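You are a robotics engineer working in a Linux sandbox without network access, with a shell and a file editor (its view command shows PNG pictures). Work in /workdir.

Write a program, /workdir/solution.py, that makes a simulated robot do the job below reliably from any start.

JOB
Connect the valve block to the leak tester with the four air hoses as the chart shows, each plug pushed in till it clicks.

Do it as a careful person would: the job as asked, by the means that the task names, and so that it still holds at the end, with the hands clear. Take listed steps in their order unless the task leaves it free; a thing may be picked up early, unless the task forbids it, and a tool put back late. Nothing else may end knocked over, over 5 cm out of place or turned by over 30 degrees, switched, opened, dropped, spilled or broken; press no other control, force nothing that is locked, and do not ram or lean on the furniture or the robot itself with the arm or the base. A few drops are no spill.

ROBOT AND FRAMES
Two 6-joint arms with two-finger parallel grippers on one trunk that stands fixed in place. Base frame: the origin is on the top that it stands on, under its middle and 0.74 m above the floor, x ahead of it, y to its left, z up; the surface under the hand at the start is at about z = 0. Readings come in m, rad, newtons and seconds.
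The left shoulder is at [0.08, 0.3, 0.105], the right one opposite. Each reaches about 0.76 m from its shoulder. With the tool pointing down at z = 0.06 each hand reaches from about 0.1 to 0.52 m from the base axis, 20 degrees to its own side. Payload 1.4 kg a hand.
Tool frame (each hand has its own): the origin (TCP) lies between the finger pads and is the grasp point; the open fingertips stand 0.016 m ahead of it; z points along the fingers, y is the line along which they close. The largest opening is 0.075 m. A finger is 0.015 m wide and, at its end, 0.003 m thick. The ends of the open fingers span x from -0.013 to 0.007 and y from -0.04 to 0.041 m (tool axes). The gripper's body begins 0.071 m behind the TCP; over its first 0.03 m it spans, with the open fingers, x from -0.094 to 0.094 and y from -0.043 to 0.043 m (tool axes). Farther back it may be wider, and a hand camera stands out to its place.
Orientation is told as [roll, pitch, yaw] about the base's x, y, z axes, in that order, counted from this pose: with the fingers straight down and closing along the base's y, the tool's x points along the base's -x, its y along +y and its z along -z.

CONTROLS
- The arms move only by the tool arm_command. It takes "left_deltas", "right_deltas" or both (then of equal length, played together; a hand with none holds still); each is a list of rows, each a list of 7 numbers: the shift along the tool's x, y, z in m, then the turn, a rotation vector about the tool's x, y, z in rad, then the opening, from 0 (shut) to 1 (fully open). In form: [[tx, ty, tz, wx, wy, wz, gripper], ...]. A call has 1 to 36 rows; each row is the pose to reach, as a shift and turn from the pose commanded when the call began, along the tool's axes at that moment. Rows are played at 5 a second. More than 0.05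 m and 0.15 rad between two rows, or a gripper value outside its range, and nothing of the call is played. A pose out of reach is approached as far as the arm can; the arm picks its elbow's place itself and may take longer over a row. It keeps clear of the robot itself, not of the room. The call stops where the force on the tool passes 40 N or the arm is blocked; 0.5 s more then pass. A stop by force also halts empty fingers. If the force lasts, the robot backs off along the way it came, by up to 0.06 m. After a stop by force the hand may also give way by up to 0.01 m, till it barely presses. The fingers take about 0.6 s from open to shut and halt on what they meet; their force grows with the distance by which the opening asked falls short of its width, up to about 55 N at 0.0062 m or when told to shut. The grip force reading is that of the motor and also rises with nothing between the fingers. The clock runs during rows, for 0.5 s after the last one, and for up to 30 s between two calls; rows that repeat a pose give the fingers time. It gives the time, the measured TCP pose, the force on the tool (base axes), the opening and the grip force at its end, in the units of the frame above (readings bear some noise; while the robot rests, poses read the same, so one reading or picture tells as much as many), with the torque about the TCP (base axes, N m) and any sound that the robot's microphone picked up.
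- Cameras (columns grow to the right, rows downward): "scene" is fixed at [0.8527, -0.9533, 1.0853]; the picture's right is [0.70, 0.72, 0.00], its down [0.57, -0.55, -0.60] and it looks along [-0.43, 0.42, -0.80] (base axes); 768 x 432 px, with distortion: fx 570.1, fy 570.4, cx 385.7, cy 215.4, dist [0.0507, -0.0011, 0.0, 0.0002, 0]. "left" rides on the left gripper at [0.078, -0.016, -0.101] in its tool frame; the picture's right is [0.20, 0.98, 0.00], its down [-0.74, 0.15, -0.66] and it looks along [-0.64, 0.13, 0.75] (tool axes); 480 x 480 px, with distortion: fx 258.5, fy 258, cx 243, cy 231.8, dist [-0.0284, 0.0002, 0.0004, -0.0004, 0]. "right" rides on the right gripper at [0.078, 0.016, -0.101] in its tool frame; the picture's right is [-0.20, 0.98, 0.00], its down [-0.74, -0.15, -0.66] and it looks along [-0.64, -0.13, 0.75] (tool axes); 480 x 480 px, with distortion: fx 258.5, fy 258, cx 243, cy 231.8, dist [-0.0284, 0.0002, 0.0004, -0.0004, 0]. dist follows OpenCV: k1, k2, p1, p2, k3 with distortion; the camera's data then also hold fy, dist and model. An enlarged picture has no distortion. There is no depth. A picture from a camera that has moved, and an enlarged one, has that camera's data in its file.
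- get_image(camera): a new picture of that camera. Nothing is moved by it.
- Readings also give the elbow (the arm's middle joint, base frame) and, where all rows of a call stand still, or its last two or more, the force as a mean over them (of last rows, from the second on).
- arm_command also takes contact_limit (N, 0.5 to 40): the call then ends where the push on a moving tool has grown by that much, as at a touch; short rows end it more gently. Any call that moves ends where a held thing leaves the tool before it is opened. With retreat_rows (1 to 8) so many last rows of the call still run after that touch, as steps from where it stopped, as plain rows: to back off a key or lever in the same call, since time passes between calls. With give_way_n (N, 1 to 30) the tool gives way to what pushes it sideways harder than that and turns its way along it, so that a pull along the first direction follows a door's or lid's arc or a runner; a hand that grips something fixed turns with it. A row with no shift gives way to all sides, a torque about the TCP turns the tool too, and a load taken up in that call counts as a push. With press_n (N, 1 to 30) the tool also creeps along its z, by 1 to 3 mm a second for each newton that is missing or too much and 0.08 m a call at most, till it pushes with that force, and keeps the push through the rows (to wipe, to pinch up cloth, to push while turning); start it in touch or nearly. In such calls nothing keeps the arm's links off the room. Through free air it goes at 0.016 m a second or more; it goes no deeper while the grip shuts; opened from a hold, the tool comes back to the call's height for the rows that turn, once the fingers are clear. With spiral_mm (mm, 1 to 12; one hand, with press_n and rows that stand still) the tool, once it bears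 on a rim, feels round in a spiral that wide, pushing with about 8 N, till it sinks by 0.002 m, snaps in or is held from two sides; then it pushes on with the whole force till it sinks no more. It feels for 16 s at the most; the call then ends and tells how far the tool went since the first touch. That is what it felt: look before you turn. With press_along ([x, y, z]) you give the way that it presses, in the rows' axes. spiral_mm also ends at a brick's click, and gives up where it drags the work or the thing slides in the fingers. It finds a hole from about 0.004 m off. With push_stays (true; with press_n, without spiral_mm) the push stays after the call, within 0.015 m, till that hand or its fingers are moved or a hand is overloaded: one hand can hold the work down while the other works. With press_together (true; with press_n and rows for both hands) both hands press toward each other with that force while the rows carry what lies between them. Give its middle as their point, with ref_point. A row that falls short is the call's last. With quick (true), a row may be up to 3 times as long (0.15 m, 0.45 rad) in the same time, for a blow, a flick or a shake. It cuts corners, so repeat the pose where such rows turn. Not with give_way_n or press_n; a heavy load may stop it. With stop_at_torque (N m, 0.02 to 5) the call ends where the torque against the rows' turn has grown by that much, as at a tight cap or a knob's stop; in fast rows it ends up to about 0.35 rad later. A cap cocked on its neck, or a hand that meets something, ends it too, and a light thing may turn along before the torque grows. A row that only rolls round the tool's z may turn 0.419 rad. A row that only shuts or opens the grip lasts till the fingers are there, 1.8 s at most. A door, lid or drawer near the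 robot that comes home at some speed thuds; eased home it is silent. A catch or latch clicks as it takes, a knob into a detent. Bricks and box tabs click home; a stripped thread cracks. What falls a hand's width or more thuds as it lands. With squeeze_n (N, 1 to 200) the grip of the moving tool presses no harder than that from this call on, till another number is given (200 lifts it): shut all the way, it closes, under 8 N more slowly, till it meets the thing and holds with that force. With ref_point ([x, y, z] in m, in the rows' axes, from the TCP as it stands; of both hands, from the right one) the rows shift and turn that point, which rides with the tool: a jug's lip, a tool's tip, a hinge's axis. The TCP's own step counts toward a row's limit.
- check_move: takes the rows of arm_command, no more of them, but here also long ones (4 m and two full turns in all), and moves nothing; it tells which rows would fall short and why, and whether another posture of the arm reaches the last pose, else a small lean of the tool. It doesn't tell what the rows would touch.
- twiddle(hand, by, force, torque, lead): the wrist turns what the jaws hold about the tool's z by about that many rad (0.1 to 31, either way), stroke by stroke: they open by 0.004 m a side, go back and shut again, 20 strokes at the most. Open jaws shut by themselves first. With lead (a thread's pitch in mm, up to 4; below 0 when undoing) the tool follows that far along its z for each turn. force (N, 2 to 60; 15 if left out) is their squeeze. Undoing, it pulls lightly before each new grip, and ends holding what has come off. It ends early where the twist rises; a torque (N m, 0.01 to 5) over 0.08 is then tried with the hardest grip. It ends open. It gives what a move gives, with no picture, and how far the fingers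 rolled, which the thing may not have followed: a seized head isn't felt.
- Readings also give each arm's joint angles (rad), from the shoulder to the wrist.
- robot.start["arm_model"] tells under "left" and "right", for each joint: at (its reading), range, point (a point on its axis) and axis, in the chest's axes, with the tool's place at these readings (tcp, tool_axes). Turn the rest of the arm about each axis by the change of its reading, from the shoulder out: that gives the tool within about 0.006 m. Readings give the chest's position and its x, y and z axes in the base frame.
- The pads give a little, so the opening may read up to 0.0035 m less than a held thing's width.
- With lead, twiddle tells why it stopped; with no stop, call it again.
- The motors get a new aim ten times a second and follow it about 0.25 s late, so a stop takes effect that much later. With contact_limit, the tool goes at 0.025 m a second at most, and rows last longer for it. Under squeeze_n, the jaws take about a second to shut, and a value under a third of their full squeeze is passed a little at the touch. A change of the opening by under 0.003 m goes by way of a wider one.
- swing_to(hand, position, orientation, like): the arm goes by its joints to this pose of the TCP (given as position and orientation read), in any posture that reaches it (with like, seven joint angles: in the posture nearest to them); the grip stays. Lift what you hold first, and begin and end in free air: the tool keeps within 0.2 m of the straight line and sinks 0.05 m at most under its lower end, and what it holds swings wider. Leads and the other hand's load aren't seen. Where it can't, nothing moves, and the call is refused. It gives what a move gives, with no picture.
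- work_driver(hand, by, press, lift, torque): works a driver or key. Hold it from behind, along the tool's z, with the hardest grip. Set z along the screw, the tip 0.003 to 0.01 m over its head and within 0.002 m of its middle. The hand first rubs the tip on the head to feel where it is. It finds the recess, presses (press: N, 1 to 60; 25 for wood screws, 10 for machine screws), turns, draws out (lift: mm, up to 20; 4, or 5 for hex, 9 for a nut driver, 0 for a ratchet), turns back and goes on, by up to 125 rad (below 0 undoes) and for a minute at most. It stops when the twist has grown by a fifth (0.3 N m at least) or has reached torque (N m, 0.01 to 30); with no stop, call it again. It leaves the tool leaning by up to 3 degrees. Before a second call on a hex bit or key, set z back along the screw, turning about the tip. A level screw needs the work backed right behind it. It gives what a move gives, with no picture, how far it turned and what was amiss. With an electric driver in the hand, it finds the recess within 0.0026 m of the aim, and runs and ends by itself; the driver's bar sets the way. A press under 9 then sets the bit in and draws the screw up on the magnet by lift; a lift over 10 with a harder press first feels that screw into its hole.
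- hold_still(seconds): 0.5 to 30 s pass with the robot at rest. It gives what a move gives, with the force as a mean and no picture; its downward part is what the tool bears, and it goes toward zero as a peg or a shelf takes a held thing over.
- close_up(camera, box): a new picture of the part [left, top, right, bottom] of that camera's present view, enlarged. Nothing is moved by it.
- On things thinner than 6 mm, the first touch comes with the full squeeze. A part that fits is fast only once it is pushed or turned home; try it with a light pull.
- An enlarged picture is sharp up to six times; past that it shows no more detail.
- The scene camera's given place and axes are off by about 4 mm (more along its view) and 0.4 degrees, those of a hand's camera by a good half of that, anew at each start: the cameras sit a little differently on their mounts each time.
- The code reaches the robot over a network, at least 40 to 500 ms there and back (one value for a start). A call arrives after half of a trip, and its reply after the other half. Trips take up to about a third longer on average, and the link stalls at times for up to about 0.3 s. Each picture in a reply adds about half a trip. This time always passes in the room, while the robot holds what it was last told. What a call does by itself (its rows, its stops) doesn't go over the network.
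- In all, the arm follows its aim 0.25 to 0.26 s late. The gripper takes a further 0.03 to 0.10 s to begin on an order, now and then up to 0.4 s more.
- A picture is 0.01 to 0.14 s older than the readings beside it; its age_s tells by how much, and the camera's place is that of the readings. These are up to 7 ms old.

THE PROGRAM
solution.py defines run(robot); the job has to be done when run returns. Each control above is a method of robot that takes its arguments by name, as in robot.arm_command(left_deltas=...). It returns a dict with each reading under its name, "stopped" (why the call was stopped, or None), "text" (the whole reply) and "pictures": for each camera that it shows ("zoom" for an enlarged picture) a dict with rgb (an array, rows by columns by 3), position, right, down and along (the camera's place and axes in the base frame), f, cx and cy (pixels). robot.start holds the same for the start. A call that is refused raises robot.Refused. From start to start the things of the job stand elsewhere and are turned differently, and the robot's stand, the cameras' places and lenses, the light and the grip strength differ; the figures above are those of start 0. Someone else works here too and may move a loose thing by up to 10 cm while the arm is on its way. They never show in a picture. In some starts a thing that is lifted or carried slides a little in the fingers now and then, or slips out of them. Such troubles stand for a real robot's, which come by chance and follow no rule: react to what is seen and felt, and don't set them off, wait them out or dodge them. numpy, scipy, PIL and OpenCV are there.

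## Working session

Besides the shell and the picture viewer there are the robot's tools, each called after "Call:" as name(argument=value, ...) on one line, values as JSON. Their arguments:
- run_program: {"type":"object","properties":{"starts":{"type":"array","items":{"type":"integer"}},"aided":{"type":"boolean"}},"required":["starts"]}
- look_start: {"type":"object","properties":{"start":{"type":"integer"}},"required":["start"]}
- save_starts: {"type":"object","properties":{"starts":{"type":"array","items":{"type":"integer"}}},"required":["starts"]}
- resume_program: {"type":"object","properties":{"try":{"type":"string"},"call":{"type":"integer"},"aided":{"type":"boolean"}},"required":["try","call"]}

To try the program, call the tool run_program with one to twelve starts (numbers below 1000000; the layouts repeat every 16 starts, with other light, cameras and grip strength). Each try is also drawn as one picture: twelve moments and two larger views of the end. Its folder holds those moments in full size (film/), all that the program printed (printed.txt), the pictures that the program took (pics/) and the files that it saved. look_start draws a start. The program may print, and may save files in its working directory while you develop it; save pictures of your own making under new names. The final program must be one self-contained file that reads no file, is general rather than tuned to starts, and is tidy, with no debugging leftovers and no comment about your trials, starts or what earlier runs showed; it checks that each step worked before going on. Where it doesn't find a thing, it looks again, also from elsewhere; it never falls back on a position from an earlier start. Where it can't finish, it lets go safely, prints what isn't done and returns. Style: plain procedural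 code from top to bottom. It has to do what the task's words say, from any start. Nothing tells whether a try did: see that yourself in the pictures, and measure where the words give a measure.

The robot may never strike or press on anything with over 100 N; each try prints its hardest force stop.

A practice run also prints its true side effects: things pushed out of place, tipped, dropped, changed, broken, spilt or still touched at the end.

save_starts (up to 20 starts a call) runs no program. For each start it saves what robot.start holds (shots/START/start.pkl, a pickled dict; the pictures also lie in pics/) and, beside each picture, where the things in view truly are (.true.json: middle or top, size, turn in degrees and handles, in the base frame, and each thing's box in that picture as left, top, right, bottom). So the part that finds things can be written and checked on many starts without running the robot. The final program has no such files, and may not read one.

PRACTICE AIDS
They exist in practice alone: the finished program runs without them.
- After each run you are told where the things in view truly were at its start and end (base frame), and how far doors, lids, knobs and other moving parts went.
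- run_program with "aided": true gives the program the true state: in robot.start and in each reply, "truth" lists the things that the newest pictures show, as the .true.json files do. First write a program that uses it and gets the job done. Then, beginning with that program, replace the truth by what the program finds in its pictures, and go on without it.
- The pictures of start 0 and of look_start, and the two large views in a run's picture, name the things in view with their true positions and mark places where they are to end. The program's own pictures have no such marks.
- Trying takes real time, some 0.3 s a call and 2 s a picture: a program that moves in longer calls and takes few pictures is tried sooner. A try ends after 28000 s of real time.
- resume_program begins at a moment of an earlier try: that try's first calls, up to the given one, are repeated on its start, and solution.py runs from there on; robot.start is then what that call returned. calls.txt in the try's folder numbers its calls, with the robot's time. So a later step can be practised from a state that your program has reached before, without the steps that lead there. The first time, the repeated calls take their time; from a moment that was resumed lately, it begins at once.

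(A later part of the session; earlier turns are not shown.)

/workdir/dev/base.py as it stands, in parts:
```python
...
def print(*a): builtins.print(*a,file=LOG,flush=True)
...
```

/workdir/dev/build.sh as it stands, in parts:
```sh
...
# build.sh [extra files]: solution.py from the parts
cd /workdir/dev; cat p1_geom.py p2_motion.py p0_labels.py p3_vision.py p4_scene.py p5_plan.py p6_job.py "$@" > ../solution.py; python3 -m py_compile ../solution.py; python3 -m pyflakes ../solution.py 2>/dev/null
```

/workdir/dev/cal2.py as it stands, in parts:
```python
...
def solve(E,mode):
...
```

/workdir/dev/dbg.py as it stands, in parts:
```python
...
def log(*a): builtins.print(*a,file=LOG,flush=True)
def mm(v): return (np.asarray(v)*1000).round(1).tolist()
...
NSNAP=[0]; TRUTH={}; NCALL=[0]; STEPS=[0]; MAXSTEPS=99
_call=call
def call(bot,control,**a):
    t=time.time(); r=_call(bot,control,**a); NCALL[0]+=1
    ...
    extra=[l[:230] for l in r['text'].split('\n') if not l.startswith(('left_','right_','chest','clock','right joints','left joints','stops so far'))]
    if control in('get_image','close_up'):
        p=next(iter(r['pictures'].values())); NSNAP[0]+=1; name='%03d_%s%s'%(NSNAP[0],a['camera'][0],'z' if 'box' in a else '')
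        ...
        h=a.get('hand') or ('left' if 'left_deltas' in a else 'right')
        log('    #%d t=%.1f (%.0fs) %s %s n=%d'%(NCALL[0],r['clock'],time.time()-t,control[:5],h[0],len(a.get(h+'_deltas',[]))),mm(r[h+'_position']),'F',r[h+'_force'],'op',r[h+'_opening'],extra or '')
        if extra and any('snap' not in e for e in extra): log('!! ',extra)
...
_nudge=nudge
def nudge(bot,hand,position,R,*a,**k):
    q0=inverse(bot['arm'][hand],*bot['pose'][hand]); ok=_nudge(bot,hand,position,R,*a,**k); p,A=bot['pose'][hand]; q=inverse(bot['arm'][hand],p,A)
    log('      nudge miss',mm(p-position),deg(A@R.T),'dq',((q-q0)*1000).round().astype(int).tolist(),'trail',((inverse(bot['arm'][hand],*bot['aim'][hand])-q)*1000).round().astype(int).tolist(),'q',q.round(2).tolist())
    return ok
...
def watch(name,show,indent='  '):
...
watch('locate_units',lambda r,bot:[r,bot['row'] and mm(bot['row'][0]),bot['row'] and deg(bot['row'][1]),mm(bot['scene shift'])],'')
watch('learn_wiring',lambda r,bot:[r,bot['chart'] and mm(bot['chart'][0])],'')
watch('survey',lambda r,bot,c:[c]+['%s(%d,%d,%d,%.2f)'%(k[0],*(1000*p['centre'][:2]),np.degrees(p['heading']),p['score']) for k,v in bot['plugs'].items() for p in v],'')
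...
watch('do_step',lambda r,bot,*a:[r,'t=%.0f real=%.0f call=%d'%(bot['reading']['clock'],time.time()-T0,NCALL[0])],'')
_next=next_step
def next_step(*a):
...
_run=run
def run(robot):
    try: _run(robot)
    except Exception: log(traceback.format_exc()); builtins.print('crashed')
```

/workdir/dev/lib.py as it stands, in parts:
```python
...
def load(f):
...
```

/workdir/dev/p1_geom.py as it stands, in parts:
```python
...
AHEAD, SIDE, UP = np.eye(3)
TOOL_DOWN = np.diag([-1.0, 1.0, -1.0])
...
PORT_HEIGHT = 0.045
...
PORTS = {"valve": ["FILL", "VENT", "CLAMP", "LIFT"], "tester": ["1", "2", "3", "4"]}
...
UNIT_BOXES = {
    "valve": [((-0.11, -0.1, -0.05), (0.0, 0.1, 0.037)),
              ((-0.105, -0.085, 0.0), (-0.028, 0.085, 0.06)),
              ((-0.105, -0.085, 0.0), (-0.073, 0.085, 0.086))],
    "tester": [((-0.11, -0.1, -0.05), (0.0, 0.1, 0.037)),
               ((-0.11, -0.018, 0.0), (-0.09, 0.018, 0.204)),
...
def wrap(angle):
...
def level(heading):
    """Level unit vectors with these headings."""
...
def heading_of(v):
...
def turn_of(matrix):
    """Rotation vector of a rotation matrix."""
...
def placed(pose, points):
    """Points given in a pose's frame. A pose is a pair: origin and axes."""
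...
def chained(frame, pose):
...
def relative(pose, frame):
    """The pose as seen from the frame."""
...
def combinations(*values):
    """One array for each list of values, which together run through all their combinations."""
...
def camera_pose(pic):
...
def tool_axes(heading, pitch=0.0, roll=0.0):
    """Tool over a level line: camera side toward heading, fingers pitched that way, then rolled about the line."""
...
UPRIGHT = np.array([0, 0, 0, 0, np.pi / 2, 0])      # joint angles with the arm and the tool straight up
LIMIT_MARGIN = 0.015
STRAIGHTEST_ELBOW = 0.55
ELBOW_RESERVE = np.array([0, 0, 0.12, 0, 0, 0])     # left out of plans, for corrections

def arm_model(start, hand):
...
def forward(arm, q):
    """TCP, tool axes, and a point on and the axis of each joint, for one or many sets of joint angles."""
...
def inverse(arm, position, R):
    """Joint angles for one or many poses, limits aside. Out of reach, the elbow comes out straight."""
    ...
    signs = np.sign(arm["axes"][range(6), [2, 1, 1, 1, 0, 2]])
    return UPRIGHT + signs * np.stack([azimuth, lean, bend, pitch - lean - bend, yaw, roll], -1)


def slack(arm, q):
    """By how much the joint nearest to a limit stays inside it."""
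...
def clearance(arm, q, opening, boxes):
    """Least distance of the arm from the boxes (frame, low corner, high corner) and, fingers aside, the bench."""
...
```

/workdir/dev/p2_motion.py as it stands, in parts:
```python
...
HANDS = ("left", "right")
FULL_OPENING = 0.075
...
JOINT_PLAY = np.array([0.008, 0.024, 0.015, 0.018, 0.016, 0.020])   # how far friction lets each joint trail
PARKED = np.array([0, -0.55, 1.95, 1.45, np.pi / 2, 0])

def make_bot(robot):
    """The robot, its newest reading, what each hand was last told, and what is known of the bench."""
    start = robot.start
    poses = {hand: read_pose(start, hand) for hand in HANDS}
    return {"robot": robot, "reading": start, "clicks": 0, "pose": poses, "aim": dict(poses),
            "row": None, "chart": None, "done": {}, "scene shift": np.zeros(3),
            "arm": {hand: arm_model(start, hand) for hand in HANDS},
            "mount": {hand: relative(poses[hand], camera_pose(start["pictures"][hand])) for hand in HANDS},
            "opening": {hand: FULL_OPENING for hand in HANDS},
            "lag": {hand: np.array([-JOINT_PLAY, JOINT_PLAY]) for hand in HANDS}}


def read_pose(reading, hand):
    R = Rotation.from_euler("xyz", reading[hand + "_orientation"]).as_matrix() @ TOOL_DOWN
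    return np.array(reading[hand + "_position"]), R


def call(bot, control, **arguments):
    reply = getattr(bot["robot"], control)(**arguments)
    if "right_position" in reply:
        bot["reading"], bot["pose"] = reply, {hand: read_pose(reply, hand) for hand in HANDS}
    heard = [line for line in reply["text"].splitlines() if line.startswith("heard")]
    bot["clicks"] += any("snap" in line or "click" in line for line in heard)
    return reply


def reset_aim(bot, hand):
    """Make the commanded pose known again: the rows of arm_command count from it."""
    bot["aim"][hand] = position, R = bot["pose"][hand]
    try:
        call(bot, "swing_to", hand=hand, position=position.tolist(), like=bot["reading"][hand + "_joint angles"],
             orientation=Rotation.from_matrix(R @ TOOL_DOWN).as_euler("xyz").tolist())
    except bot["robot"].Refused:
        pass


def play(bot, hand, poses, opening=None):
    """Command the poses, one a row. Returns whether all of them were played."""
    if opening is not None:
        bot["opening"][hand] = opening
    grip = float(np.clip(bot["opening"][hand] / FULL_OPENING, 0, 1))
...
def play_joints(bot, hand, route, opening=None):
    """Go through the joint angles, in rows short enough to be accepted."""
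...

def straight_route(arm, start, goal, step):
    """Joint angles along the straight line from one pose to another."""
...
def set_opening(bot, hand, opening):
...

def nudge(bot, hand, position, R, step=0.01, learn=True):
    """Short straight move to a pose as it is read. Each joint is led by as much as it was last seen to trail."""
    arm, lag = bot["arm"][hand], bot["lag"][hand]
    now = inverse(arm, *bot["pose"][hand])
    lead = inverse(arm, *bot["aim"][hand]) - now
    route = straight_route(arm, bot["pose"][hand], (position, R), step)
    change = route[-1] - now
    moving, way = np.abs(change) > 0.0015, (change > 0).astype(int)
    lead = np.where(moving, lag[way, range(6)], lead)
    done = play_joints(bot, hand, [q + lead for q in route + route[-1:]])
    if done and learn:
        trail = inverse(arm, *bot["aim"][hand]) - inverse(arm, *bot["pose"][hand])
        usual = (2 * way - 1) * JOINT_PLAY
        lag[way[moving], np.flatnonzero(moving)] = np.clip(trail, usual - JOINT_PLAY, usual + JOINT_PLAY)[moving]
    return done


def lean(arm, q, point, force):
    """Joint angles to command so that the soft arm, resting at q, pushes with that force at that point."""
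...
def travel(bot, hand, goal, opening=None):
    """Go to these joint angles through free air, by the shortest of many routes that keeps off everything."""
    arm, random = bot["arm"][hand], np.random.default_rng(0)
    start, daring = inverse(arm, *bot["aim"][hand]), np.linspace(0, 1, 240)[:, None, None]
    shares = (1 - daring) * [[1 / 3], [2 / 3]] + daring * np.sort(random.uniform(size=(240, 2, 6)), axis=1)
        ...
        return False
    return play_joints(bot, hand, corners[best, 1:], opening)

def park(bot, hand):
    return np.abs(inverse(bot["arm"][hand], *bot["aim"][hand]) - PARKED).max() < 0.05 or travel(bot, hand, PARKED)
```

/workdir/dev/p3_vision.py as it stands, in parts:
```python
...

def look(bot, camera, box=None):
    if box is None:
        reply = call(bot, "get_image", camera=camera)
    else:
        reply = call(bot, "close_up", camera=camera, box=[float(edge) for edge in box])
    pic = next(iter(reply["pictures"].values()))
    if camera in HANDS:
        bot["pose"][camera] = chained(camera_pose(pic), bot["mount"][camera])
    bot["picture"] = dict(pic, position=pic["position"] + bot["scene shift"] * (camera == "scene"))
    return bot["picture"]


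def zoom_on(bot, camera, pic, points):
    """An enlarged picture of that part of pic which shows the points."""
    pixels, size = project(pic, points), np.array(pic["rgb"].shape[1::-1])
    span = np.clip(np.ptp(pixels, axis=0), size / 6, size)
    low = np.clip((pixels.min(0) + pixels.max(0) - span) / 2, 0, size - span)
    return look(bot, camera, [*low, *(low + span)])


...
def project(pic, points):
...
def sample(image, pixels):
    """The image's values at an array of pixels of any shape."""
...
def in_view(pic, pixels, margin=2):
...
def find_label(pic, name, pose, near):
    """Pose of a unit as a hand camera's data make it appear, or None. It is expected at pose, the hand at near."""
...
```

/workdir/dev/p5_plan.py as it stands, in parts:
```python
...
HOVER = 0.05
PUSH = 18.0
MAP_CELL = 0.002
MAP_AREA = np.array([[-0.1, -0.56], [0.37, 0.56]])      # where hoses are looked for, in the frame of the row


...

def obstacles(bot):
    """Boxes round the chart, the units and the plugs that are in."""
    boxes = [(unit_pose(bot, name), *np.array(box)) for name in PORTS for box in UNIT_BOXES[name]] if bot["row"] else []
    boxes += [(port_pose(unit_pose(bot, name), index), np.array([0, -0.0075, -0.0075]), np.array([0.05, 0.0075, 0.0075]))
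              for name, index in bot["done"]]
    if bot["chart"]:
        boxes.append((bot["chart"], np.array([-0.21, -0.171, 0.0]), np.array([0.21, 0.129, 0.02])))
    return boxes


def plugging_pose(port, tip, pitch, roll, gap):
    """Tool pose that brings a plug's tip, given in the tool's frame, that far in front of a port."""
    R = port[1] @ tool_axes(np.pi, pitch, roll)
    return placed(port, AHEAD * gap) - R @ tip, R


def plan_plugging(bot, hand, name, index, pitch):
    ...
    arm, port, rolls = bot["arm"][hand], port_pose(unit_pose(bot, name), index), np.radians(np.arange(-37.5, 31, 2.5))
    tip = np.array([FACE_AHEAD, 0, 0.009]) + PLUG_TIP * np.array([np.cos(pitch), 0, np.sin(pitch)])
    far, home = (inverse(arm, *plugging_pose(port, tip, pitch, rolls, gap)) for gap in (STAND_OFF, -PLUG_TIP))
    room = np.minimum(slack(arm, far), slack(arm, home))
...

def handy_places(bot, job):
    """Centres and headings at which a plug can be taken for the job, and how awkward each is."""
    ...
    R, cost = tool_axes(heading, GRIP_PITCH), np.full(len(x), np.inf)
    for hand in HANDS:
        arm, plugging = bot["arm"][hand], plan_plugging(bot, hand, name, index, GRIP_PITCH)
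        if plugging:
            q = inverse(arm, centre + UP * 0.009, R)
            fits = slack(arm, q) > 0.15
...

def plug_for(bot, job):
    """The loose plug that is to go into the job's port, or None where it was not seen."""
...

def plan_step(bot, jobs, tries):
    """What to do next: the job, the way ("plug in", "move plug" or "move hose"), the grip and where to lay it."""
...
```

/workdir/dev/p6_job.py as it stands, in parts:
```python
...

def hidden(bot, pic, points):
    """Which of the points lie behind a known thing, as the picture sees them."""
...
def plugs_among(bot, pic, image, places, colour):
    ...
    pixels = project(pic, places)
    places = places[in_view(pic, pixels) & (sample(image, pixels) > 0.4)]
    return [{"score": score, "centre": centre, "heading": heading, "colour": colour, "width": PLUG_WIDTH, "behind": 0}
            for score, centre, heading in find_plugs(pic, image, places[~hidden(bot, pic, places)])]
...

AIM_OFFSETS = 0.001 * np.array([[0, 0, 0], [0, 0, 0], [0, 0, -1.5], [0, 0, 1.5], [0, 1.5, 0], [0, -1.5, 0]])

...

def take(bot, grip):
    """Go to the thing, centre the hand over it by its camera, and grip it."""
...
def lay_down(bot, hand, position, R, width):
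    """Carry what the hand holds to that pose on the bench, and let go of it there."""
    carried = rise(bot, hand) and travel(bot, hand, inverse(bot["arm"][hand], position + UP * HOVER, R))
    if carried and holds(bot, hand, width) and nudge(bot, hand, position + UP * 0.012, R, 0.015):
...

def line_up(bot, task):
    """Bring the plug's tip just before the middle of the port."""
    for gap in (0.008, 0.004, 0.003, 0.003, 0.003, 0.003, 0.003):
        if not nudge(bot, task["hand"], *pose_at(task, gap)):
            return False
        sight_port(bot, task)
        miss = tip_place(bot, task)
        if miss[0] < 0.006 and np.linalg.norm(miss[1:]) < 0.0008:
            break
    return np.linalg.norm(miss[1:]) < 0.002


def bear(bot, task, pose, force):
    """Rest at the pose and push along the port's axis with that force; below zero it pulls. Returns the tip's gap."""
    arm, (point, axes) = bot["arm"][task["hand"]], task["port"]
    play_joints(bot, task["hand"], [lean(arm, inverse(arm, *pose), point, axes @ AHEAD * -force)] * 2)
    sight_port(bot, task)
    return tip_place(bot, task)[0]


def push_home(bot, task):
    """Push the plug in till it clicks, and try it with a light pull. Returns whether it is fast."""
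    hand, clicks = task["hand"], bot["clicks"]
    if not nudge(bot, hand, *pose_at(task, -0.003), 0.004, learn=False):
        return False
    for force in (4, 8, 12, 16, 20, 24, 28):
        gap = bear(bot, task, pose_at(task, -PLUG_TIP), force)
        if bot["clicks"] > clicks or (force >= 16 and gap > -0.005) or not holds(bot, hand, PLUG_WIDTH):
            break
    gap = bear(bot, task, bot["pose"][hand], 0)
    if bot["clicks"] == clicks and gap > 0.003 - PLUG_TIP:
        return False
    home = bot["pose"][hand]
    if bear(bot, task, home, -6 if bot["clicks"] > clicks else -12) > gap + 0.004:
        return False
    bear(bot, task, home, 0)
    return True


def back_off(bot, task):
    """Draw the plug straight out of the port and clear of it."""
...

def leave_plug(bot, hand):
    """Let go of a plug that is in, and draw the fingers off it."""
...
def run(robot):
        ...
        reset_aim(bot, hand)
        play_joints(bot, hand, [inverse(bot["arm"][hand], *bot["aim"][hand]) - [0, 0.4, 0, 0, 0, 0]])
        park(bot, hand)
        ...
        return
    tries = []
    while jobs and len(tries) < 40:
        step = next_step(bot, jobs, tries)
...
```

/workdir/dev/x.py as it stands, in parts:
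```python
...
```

```bash
cd /workdir/dev; mkdir -p old; cp p*.py dbg.py old/; python3 - <<'E'
def sub(s,a,b,n=1):
    assert s.count(a)>=1,a
    return s.replace(a,b)
def between(s,a,b): return s[s.index(a):s.index(b)] if b else s[s.index(a):]
s=open('p1_geom.py').read()
s=sub(s,"return UPRIGHT + signs *",'return arm["at"] + signs *')
s=sub(s,"ELBOW_RESERVE = np.array([0, 0, 0.12, 0, 0, 0]) ","ELBOW_RESERVE = np.array([0, 0, 0.06, 0, 0, 0]) ")
s=sub(s,"STRAIGHTEST_ELBOW = 0.55","STRAIGHTEST_ELBOW = 0.58")
open('p1_geom.py','w').write(s)

s=open('p2_motion.py').read()
s=sub(s,between(s,'def make_bot(','def straight_route('),'''def make_bot(robot):
    """The robot and what is known of it and of the bench.

    For each hand, "q" holds the joint angles as read and "aim" as commanded. "model" turns them into the poses
    of readings and commands, "arm" into true poses, such as "pose".
    """
    start = robot.start
    bot = {"robot": robot, "reading": start, "clicks": 0, "q": {}, "aim": {}, "pose": {},
           "row": None, "chart": None, "done": {}, "scene shift": np.zeros(3),
           "model": {hand: arm_model(start, hand) for hand in HANDS},
           "arm": {hand: arm_model(start, hand) for hand in HANDS},
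           "mount": {hand: relative(read_pose(start, hand), camera_pose(start["pictures"][hand])) for hand in HANDS},
           "opening": {hand: FULL_OPENING for hand in HANDS},
           "lag": {hand: np.array([-JOINT_PLAY, JOINT_PLAY]) for hand in HANDS}}
    for hand in HANDS:
        note_pose(bot, hand, read_pose(start, hand))
    return bot


def read_pose(reading, hand):
    R = Rotation.from_euler("xyz", reading[hand + "_orientation"]).as_matrix() @ TOOL_DOWN
    return np.array(reading[hand + "_position"]), R


def note_pose(bot, hand, pose):
    bot["q"][hand] = inverse(bot["model"][hand], *pose)
    bot["pose"][hand] = forward(bot["arm"][hand], bot["q"][hand])[:2]


def call(bot, control, **arguments):
    reply = getattr(bot["robot"], control)(**arguments)
    if "right_position" in reply:
        bot["reading"] = reply
        for hand in HANDS:
            note_pose(bot, hand, read_pose(reply, hand))
    heard = [line for line in reply["text"].splitlines() if line.startswith("heard")]
    bot["clicks"] += any("snap" in line or "click" in line for line in heard)
    return reply


def reset_aim(bot, hand):
    """Make the commanded pose known again: the rows of arm_command count from it."""
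    position, R = read_pose(bot["reading"], hand)
    bot["aim"][hand] = inverse(bot["model"][hand], position, R)
    try:
        call(bot, "swing_to", hand=hand, position=position.tolist(), like=bot["reading"][hand + "_joint angles"],
             orientation=Rotation.from_matrix(R @ TOOL_DOWN).as_euler("xyz").tolist())
    except bot["robot"].Refused:
        pass


def play(bot, hand, steps, opening=None):
    """Command these joint angles, one set a row. Returns whether all of them were played."""
    if opening is not None:
        bot["opening"][hand] = opening
    model, grip = bot["model"][hand], float(np.clip(bot["opening"][hand] / FULL_OPENING, 0, 1))
    for first in range(0, len(steps), 36):
        part, start = steps[first:first + 36], forward(model, bot["aim"][hand])[:2]
        moves = [relative(forward(model, q)[:2], start) for q in part]
        reply = call(bot, "arm_command",
                     **{hand + "_deltas": [[*shift.tolist(), *turn_of(R).tolist(), grip] for shift, R in moves]})
        if reply["stopped"] or "out of reach" in reply["text"]:
            reset_aim(bot, hand)
            return False
        bot["aim"][hand] = part[-1]
    return True


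def play_route(bot, hand, route, opening=None):
    """Go through the joint angles, in rows short enough to be accepted."""
    model, steps = bot["model"][hand], [bot["aim"][hand]]
    for goal in np.clip(route, model["low"] - ELBOW_RESERVE, model["high"]):
        for count in range(2, 100):
            leg = np.linspace(steps[-1], goal, count)
            tcp, R = forward(model, leg)[:2]
            cosines = (np.sum(R[1:] * R[:-1], axis=(1, 2)) - 1) / 2
            if np.linalg.norm(np.diff(tcp, axis=0), axis=1).max() < 0.048 and cosines.min() > np.cos(0.145):
                break
        steps += list(leg[1:])
    return play(bot, hand, steps[1:], opening)


''')
s=sub(s,between(s,'def nudge(','def lean('),'''def nudge(bot, hand, position, R, step=0.01, learn=True):
    """Short straight move to a pose. Each joint is led by as much as it was last seen to trail."""
    lag, route = bot["lag"][hand], straight_route(bot["arm"][hand], bot["pose"][hand], (position, R), step)
    change = route[-1] - bot["q"][hand]
    moving, way = np.abs(change) > 0.0015, (change > 0).astype(int)
    lead = np.where(moving, lag[way, range(6)], bot["aim"][hand] - bot["q"][hand])
    done = play_route(bot, hand, [q + lead for q in route + route[-1:]])
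    if done and learn:
        usual = (2 * way - 1) * JOINT_PLAY
        trail = np.clip(bot["aim"][hand] - bot["q"][hand], usual - JOINT_PLAY, usual + JOINT_PLAY)
        lag[way[moving], np.flatnonzero(moving)] = trail[moving]
    return done


''')
s=sub(s,'start, daring = inverse(arm, *bot["aim"][hand]), np','start, daring = bot["aim"][hand], np')
s=sub(s,'return play_joints(bot, hand, corners','return play_route(bot, hand, corners')
s=sub(s,'np.abs(inverse(bot["arm"][hand], *bot["aim"][hand]) - PARKED)','np.abs(bot["aim"][hand] - PARKED)')
open('p2_motion.py','w').write(s)

s=open('p3_vision.py').read()
s=sub(s,between(s,'def look(','def zoom_on('),'''def look(bot, camera, box=None):
    """A new picture, with the camera's place corrected as far as its error is known."""
    if box is None:
        reply = call(bot, "get_image", camera=camera)
    else:
        reply = call(bot, "close_up", camera=camera, box=[float(edge) for edge in box])
    pic = next(iter(reply["pictures"].values()))
    position, axes = camera_pose(pic)
    if camera in HANDS:
        tool = chained((position, axes), bot["mount"][camera])
        note_pose(bot, camera, tool)
        position, axes = chained(bot["pose"][camera], relative((position, axes), tool))
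    else:
        position = position + bot["scene shift"]
    bot["picture"] = dict(pic, position=position, right=axes[:, 0], down=axes[:, 1], along=axes[:, 2])
    return bot["picture"]


''')
open('p3_vision.py','w').write(s)

s=open('p5_plan.py').read()
s=sub(s,between(s,'def obstacles(','def plugging_pose('),'''def obstacles(bot):
    """Boxes round the chart, the units, and the plugs that are in with the first stretch of their hoses."""
    boxes = [(unit_pose(bot, name), *np.array(box)) for name in PORTS for box in UNIT_BOXES[name]] if bot["row"] else []
    boxes += [(port_pose(unit_pose(bot, name), index), *np.array(box))
              for name, index in bot["done"] for box in PLUG_BOXES]
    if bot["chart"]:
        boxes.append((bot["chart"], *np.array(CHART_BOX)))
    return boxes


def usual_tip(pitch):
    """Where the tip of a well gripped plug lies in the tool's frame."""
    return np.array([FACE_AHEAD, 0, 0.009]) + PLUG_TIP * np.array([np.cos(pitch), 0, np.sin(pitch)])


''')
s=sub(s,'''    tip = np.array([FACE_AHEAD, 0, 0.009]) + PLUG_TIP * np.array([np.cos(pitch), 0, np.sin(pitch)])
    far, home = (inverse(arm, *plugging_pose(port, tip, pitch, rolls, gap)) for gap in (STAND_OFF, -PLUG_TIP))''','''    far, home = (inverse(arm, *plugging_pose(port, usual_tip(pitch), pitch, rolls, gap))
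                 for gap in (STAND_OFF, -PLUG_TIP))''')
s=sub(s,'''PUSH = 18.0
''','''PUSH = 18.0
PLUG_BOXES = [((0.0, -0.0075, -0.0075), (0.045, 0.0075, 0.0075)), ((0.045, -0.005, -0.015), (0.085, 0.005, 0.003))]
CHART_BOX = ((-0.21, -0.171, 0.0), (0.21, 0.129, 0.02))
''')
s=sub(s,between(s,'def handy_places(','def plug_for('),'''def settled(bot, colour, centre, heading):
    """Where a plug comes to rest when it is let go of, and whether it can be laid there at all.

    A hose that is fastened at its other end springs back a little and turns the plug.
    """
    for (name, index), fastened in bot["done"].items():
        if fastened == colour:
            chord = (centre - placed(port_pose(unit_pose(bot, name), index), AHEAD * 0.05)) * [1, 1, 0]
            length, bearing = np.linalg.norm(chord, axis=-1), heading_of(chord)
            natural = bearing + np.sign(chord @ bot["row"][1][:, 1]) * (2.36 - 3.3 * length)
            spring = 0.055 * np.clip((0.48 - length) / 0.2, 0, 1)
            possible = (length < HOSE_REACH) & (length > 0.1) & (np.abs(wrap(heading - natural)) < 1.3)
            return centre + level(bearing) * spring[:, None], natural, possible
    return centre, heading, np.ones(len(centre), bool)


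def handy_places(bot, job):
    """Centres and headings at which to lay a plug so that it can be taken for the job, and how awkward each is."""
    name, index, colour = job
    x, y, heading = combinations(np.arange(0.04, 0.24, 0.02), np.arange(-0.36, 0.47, 0.015),
                                 np.radians(np.arange(0, 360, 20)))
    centre = placed(bot["row"], np.c_[x, y, 0 * x + PLUG_HEIGHT - PORT_HEIGHT])
    rest, pointing, possible = settled(bot, colour, centre, heading)
    R, cost = tool_axes(pointing, GRIP_PITCH), np.full(len(x), np.inf)
    for hand in HANDS:
        arm, plugging = bot["arm"][hand], plan_plugging(bot, hand, name, index, GRIP_PITCH)
        if plugging:
            q = inverse(arm, rest + UP * 0.009, R)
            fits = possible & (slack(arm, q) > 0.1)
            clear = clearance(arm, q[fits], RELEASE_OPENING, obstacles(bot))
            awkward = plugging[0] + 2 * shortfall(slack(arm, q[fits]), 0.4) + 3 * shortfall(clear, 0.025)
            cost[fits] = np.minimum(cost[fits], np.where(clear > 0.005, awkward, np.inf))
    free = cv2.distanceTransform((other_hoses(bot, colour) < 0.3).astype(np.uint8), cv2.DIST_L2, 3) * MAP_CELL
    for place, way in ((centre, heading), (rest, pointing)):
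        axis = place[:, None] + level(way)[:, None] * np.linspace(-0.025, 0.025, 6)[:, None]
        cost += 1.5 * shortfall(on_map(bot, free, axis).min(1), 0.035)
    cost += 0.15 * wrap(heading - pointing) ** 2 + 2 * shortfall(((rest - bot["row"][0]) @ bot["row"][1])[:, 0], 0.11)
    return [values[np.isfinite(cost)] for values in (centre, heading, cost)]


def plan_laying(bot, grip, places):
    """Cost and tool pose of the best way to lay the gripped thing so that its plug lies at one of the places."""
    arm, thing = bot["arm"][grip["hand"]], grip["thing"]
    k, roll, tilt = combinations(np.argsort(places[2])[:2000], np.radians([-36, -18, 0, 18, 36]),
                                 [-0.5, -0.25, 0, 0.25])
    centre, heading, cost = (values[k] for values in places)
    R = tool_axes(heading + grip["flip"], grip["pitch"] + tilt, roll)
    spot = centre - level(heading) * thing["behind"]
    position = bench_pose(spot, R, thing["width"]) + UP * (0.004 + 0.02 * np.abs(tilt[:, None]))
    q, above = inverse(arm, position, R), inverse(arm, position + UP * HOVER, R)
    room, way = np.minimum(slack(arm, q), slack(arm, above) + 0.05), np.linalg.norm(spot - thing["centre"], axis=1)
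    cost = cost + shortfall(room, 0.2) + 0.8 * roll ** 2 + 2 * tilt ** 2 + 2 * way + 2 * shortfall(way, 0.04) \\
        + 0.15 * wrap(heading - thing["heading"]) ** 2
    trailing = (thing["centre"] - spot) @ level(thing["heading"]) >= 0.8 * thing["behind"]
    best = np.argsort(cost)
    best = best[((room > 0.05) & (trailing | (thing["behind"] == 0)))[best]][:1500]
    if not len(best):
        return None
    clear = clearance(arm, np.array([q[best], above[best]]), RELEASE_OPENING, obstacles(bot)).min(0)
    cost = np.where(clear > 0.005, cost[best] + 2 * shortfall(clear, 0.015), np.inf)
    k = best[cost.argmin()]
    return (cost.min(), (position[k], R[k])) if np.isfinite(cost.min()) else None


''')
s=sub(s,between(s,'def plan_step(',None),'''def postponement(job, jobs):
    """The cost of doing a job before others.

    The valve's ends go first, so that no finished loop can shove a loose hose off the bench. The tester's ports
    follow from the valve's side on, which leaves room in front of it for plugs that must change hands.
    """
    if job[0] == "valve":
        return 0.25 * sum(3 - index for name, index, colour in jobs if name == "tester" and colour == job[2])
    return 4 * sum(name == "valve" or index < job[1] for name, index, _ in jobs)


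def plan_step(bot, jobs, tries):
    """What to do next: the job, the way ("plug in", "move plug" or "move hose"), the grip and where to lay it."""
    best, places = (np.inf, None), {}
    options = [(extra + postponement(job, jobs) + 1.2 * tries.count((job, way)), job, way)
               for way, extra in (("plug in", 0), ("move plug", 1.8), ("move hose", 3.5)) for job in jobs]
    for base, job, way in sorted(options):
        plug = plug_for(bot, job)
        if plug is None or base > best[0]:
            continue
        for hand, thing in itertools.product(HANDS, hose_spots(bot, plug) if way == "move hose" else [plug]):
            grip = plan_grip(bot, hand, thing, way == "plug in")
            cost = base + grip["cost"] + 8 * thing["behind"] if grip else np.inf
            if cost >= best[0]:
                continue
            if way == "plug in":
                then = plan_plugging(bot, hand, *job[:2], GRIP_PITCH)
            else:
                places[job] = places.get(job) or handy_places(bot, job)
                then = plan_laying(bot, grip, places[job])
            if then and cost + then[0] / 2 < best[0]:
                best = (cost + then[0] / 2, (job, way, grip, then[1]))
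    return best[1]


''')
open('p5_plan.py','w').write(s)

s=open('p6_job.py').read()
s=sub(s,'def hidden(','''def calibrate(bot, hand):
    """Learn from a look at a label by how much each joint truly stands off its reading."""
    arm = bot["arm"][hand]
    plans = [(plan_plugging(bot, hand, name, index, 0), name, index) for name in PORTS for index in range(4)]
    for (_, roll), name, index in sorted(plan for plan in plans if plan[0])[:3]:
        origin, axes = unit_pose(bot, name)
        position, R = plugging_pose(port_pose((origin, axes), index), usual_tip(0), 0, roll, 0.012)
        seen = travel(bot, hand, inverse(arm, position + UP * 0.04, R), RELEASE_OPENING) \\
            and find_label(look(bot, hand), name, (origin + UP * 0.008, axes), position)
        if seen:
            tcp, R, points, joint_axes = forward(arm, bot["q"][hand])
            true = chained((origin, axes), relative((tcp, R), seen))
            J = np.c_[np.cross(joint_axes, tcp - points), 0.17 * joint_axes]
            miss = np.r_[true[0] - tcp, 0.17 * turn_of(true[1] @ R.T)]
            arm["at"] = arm["at"] - np.linalg.solve(J @ J.T + 0.08 ** 2 * np.eye(6), J @ miss)
            break
    park(bot, hand)


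def hidden(''')
s=sub(s,'''    places = places[in_view(pic, pixels) & (sample(image, pixels) > 0.4)]
''','''    likely = in_view(pic, pixels) & (sample(image, pixels) > 0.4)
    for name, index in (port for port, fastened in bot["done"].items() if fastened == colour):
        plug = placed(port_pose(unit_pose(bot, name), index), AHEAD * 0.015)
        likely &= np.linalg.norm(pixels - project(pic, plug), axis=-1) > 0.035 * pixels_per_metre(pic, plug)
    places = places[likely]
''')
s=sub(s,between(s,'AIM_OFFSETS =','def take('),'''AIM_OFFSETS = 0.001 * np.array([[0, 0, 0.8], [0, 0, 2.2], [0, 1.4, 0.8], [0, -1.4, 0.8], [0, 0, -0.8]])
CARRY_HEIGHT = 0.07


def holds(bot, hand, width):
    return width - 0.003 < bot["reading"][hand + "_opening"] < width + 0.0025


def rise(bot, hand, height=HOVER):
    position, R = bot["pose"][hand]
    return nudge(bot, hand, position + UP * height, R, 0.02, learn=False)


def grip_on_bench(bot, hand, position, R, width):
    """Lower the hand till its fingers touch the bench, and shut them. Returns whether they hold that width."""
    if not nudge(bot, hand, position, R, 0.005, learn=False):
        return False
    sinking = inverse(bot["arm"][hand], position - UP * 0.005, R) - inverse(bot["arm"][hand], position, R)
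    for _ in range(4):
        height = bot["pose"][hand][0][2]
        if not play_route(bot, hand, [bot["aim"][hand] + sinking]):
            return False
        if bot["pose"][hand][0][2] > height - 0.002:
            break
    set_opening(bot, hand, 0.0 if width == PLUG_WIDTH else width - 0.005)
    return holds(bot, hand, width)


''')
s=sub(s,'carried = rise(bot, hand) and travel(','carried = rise(bot, hand, CARRY_HEIGHT) and travel(')
s=sub(s,'''    carried = rise(bot, hand, CARRY_HEIGHT) and travel(bot, hand, inverse(bot["arm"][hand], position + UP * HOVER, R))
''','''    above = inverse(bot["arm"][hand], position + UP * HOVER, R)
    carried = rise(bot, hand, CARRY_HEIGHT) and travel(bot, hand, above)
''')
s=sub(s,between(s,'def line_up(','def leave_plug('),'''def line_up(bot, task):
    """Bring the plug's tip before the middle of the port, and then up to it."""
    hand = task["hand"]
    for gap in (0.008, 0.004, 0.003, 0.003):
        if not nudge(bot, hand, *pose_at(task, gap)):
            return False
        sight_port(bot, task)
        miss = tip_place(bot, task)
        if miss[0] < 0.006 and np.linalg.norm(miss[1:]) < 0.0012:
            break
    done = nudge(bot, hand, *pose_at(task, -0.002), 0.004, learn=False)
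    task["lead"] = bot["aim"][hand] - bot["q"][hand]
    return done


def bear(bot, task, q, force):
    """Rest at these joint angles and push along the port's axis; below zero it pulls. Returns tip_place."""
    point, axes = task["port"]
    play_route(bot, task["hand"], [lean(bot["arm"][task["hand"]], q, point, axes @ AHEAD * -force)] * 2)
    sight_port(bot, task)
    return tip_place(bot, task)


def joints_at(bot, task, gap):
    return inverse(bot["arm"][task["hand"]], *pose_at(task, gap))


def resting(bot, hand):
    """Joint angles to command so that the arm stays where it is without pushing."""
    return bot["q"][hand] + bot["lag"][hand].mean(0)


def edge_to_middle(bot, task):
    """Rest the tip lightly on the unit's face, and edge it toward the point aimed at till it is there or sinks in."""
    for _ in range(8):
        miss = bear(bot, task, joints_at(bot, task, -0.004) + task["lead"], 2)
        off = np.linalg.norm(miss[1:])
        if miss[0] < -0.0035 or off < 0.0008:
            break
        position, R = pose_at(task, -0.004)
        step = task["port"][1] @ (miss * [0, -1, -1]) / off * np.clip(off, 0.0015, 0.003)
        task["lead"] += inverse(bot["arm"][task["hand"]], position + step, R) - joints_at(bot, task, -0.004)


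def push_home(bot, task):
    """Push the plug in till it clicks, and try it with a light pull. Returns whether it is fast."""
    hand, clicks = task["hand"], bot["clicks"]
    for task["offset"] in AIM_OFFSETS:
        edge_to_middle(bot, task)
        for force in (3, 7, 11, 15, 19, 23):
            gap = bear(bot, task, joints_at(bot, task, -PLUG_TIP) + task["lead"], force)[0]
            if bot["clicks"] > clicks or (force > 10 and gap > -0.005):
                break
        if bot["clicks"] > clicks or gap < -0.005 or not holds(bot, hand, PLUG_WIDTH):
            break
    gap = bear(bot, task, resting(bot, hand), 0)[0]
    if bot["clicks"] == clicks and gap > 0.002 - PLUG_TIP:
        return False
    home = resting(bot, hand)
    if bear(bot, task, home, -6 if bot["clicks"] > clicks else -12)[0] > gap + 0.003:
        return False
    play_route(bot, hand, [home])
    return True


def back_off(bot, task):
    """Draw the plug straight out of the port and clear of it."""
    gap = tip_place(bot, task)[0]
    for force in (-4, -8, -12, -16):
        if gap < -0.001:
            gap = bear(bot, task, joints_at(bot, task, gap + 0.005) + bot["lag"][task["hand"]].mean(0), force)[0]
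    nudge(bot, task["hand"], *pose_at(task, 0.032), learn=False)


def plug_in(bot, hand, job, held):
    """Carry the gripped plug to its port and push it in. Returns whether it is fast there."""
    name, index, colour = job
    expected = unit_pose(bot, name)
    task = {"hand": hand, "name": name, "index": index, "unit": expected, "port": port_pose(expected, index),
            "tip": held[0], "pitch": held[1], "roll": plan_plugging(bot, hand, name, index, held[1])[1],
            "offset": AIM_OFFSETS[0]}
    position, R = pose_at(task, STAND_OFF)
    if not (rise(bot, hand, CARRY_HEIGHT) and travel(bot, hand, inverse(bot["arm"][hand], position + UP * 0.025, R))):
        return False
    for _ in range(3):
        held = holds(bot, hand, PLUG_WIDTH) and gripped_plug(bot, hand, colour)
        plugging = held and 0.009 < held[2] < 0.026 and plan_plugging(bot, hand, name, index, held[1])
        if not plugging:
            return False
        task.update(tip=held[0], pitch=held[1], roll=plugging[1], offset=AIM_OFFSETS[0])
        found = draw_near(bot, task)
        if found and line_up(bot, task) and push_home(bot, task):
            return True
        back_off(bot, task)
        if not found:
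            break
    return False


''')
s=sub(s,'''        play_joints(bot, hand, [inverse(bot["arm"][hand], *bot["aim"][hand]) - [0, 0.4, 0, 0, 0, 0]])''','''        play_route(bot, hand, [bot["aim"][hand] - [0, 0.4, 0, 0, 0, 0]])''')
s=sub(s,'''    tries = []
''','''    for hand in HANDS:
        calibrate(bot, hand)
    tries = []
''')
open('p6_job.py','w').write(s)

s=open('dbg.py').read()
s=sub(s,between(s,"    if control in('get_image','close_up'):","    else:\n        h=a.get"),'''    if control in('get_image','close_up'): LAST.update(r=r,extra=extra)
''')
s=sub(s,"_call=call\n","""_call=call; LAST={}; _look=look
def look(bot,camera,box=None):
    p=_look(bot,camera,box); NSNAP[0]+=1; name='%03d_%s%s'%(NSNAP[0],camera[0],'' if box is None else 'z'); q=dict(p); q.pop('rgb')
    pickle.dump(dict(pic=q,read={k:v for k,v in bot['reading'].items() if k not in('pictures','arm_model','truth')},truth=LAST['r'].get('truth'),mount=bot['mount'],shift=np.zeros(3),row=bot['row'],chart=bot['chart'],done=dict(bot['done']),at={h:bot['arm'][h]['at'] for h in HANDS}),open(name+'.pkl','wb'))
    cv2.imwrite(name+'.png',p['rgb'][:,:,::-1]); log('    #%d pic'%NCALL[0],name,'')
    if any('snap' not in e and 'heard' in e for e in LAST['extra']): log('!! ',LAST['extra'])
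    return p
""")
s=sub(s,"mm(r[h+'_position'])","mm(bot['pose'][h][0])")
s=sub(s,"q0=inverse(bot['arm'][hand],*bot['pose'][hand]);","q0=bot['q'][hand];").replace("(inverse(bot['arm'][hand],*bot['aim'][hand])-q)","(bot['aim'][hand]-q)")
s=sub(s,"watch('learn_wiring'","watch('calibrate',lambda r,bot,h:[h,((UPRIGHT-bot['arm'][h]['at'])*1000).round().tolist()],'')\nwatch('learn_wiring'")
s=sub(s,"    try: _run(robot)\n","    try:\n        _run(robot); survey(BOT[0],'scene'); log('final')\n")
s=sub(s,"_next=next_step","BOT=[]; _mb=make_bot\ndef make_bot(r):\n    BOT.append(_mb(r)); return BOT[0]\n_next=next_step")
open('dbg.py','w').write(s)
E
grep -n play_joints p*.py; ./build.sh dbg.py x.py; cat > t30.py <<'E'
from lib import *
# replan offline at a step of a run: t30.py run picname(s) ; uses saved scene pictures
import re,lib
s=pickle.load(open('../shots/0/start.pkl','rb'))
class R: start=s
JOBS=[('tester',0,'red'),('tester',1,'green'),('tester',2,'blue'),('tester',3,'yellow'),('valve',0,'blue'),('valve',1,'red'),('valve',2,'yellow'),('valve',3,'green')]
def pose_s(R): return np.degrees(Rotation.from_matrix(R@TOOL_DOWN).as_euler('ZXY'))[[0,2,1]].__add__([180,0,0]).round().tolist()
def at_step(run,N):
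    pics=[]; n=0
    for l in open('../runs/%s/log.txt'%run):
        m=re.match(r'\s+#(\d+) pic (\S+_sz?) ',l)
        if m: pics.append(m.group(2))
        if l.startswith(('plan_step ((','final')):
            n+=1
            if n==N: break
    ds=[load('../runs/%s/%s'%(run,p)) for p in pics[-3:]]; bot=make_bot(R); d=ds[0]; bot.update(row=d['row'],chart=d['chart'],done=dict(d['done']))
    for h in HANDS: bot['arm'][h]['at']=d.get('at',{h:UPRIGHT})[h]
    it=iter([dict(x['pic'],position=x['pic']['position']+x['shift']) for x in ds]); lib.look=lambda *a:next(it); survey(bot,'scene'); return bot
def show(r): print(r and (r[:2],r[2]['hand'],'%.2f'%r[2]['cost'],mm(r[2]['thing']['centre'][:2]),round(np.degrees(r[2]['thing']['heading'])),pose_s(r[2]['pose'][1]),np.degrees(r[3]).round() if r[1]=='plug in' else (mm(r[3][0]),pose_s(r[3][1]))))
if __name__=='__main__':
  for a in sys.argv[1:]:
    run,N,*drop=a.split(':'); bot=at_step(run,int(N))
    for k in drop: bot['done'].pop(('tester',int(k)-1))
    t=time.time(); show(plan_step(bot,[j for j in JOBS if j[:2] not in bot['done']],[])); print('   %.1fs'%(time.time()-t))
E
python3 t30.py 014_start32:8 014_start34:6:4 014_start35:6:3 014_start32:1 014_start32:11:4
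```

```text
((('tester', 0, 'red'), 'move plug'), 'left', '0.00', [391.2, 82.9], 107, [107.0, 0.0, 0.0], ([375.3, -256.4, 27.9], [220.0, 14.0, -36.0]))
   0.4s
((('tester', 0, 'red'), 'move hose'), 'left', '0.34', [519.3, 27.8], 86, [256.0, -0.0, -10.0], ([438.5, -219.9, 20.0], [20.0, 0.0, 36.0]))
   1.5s
((('tester', 0, 'red'), 'move plug'), 'left', '0.12', [427.3, 66.3], 103, [103.0, -5.0, 0.0], ([374.6, -256.6, 27.9], [220.0, 9.0, -36.0]))
   0.4s
((('valve', 0, 'blue'), 'plug in'), 'right', '0.01', [425.8, -523.2], 257, [257.0, 3.0, 0.0], np.float64(-12.0))
   0.0s
((('tester', 0, 'red'), 'plug in'), 'right', '1.52', [361.1, -95.3], 152, [152.0, 3.0, 5.0], np.float64(10.0))
   0.1s
```

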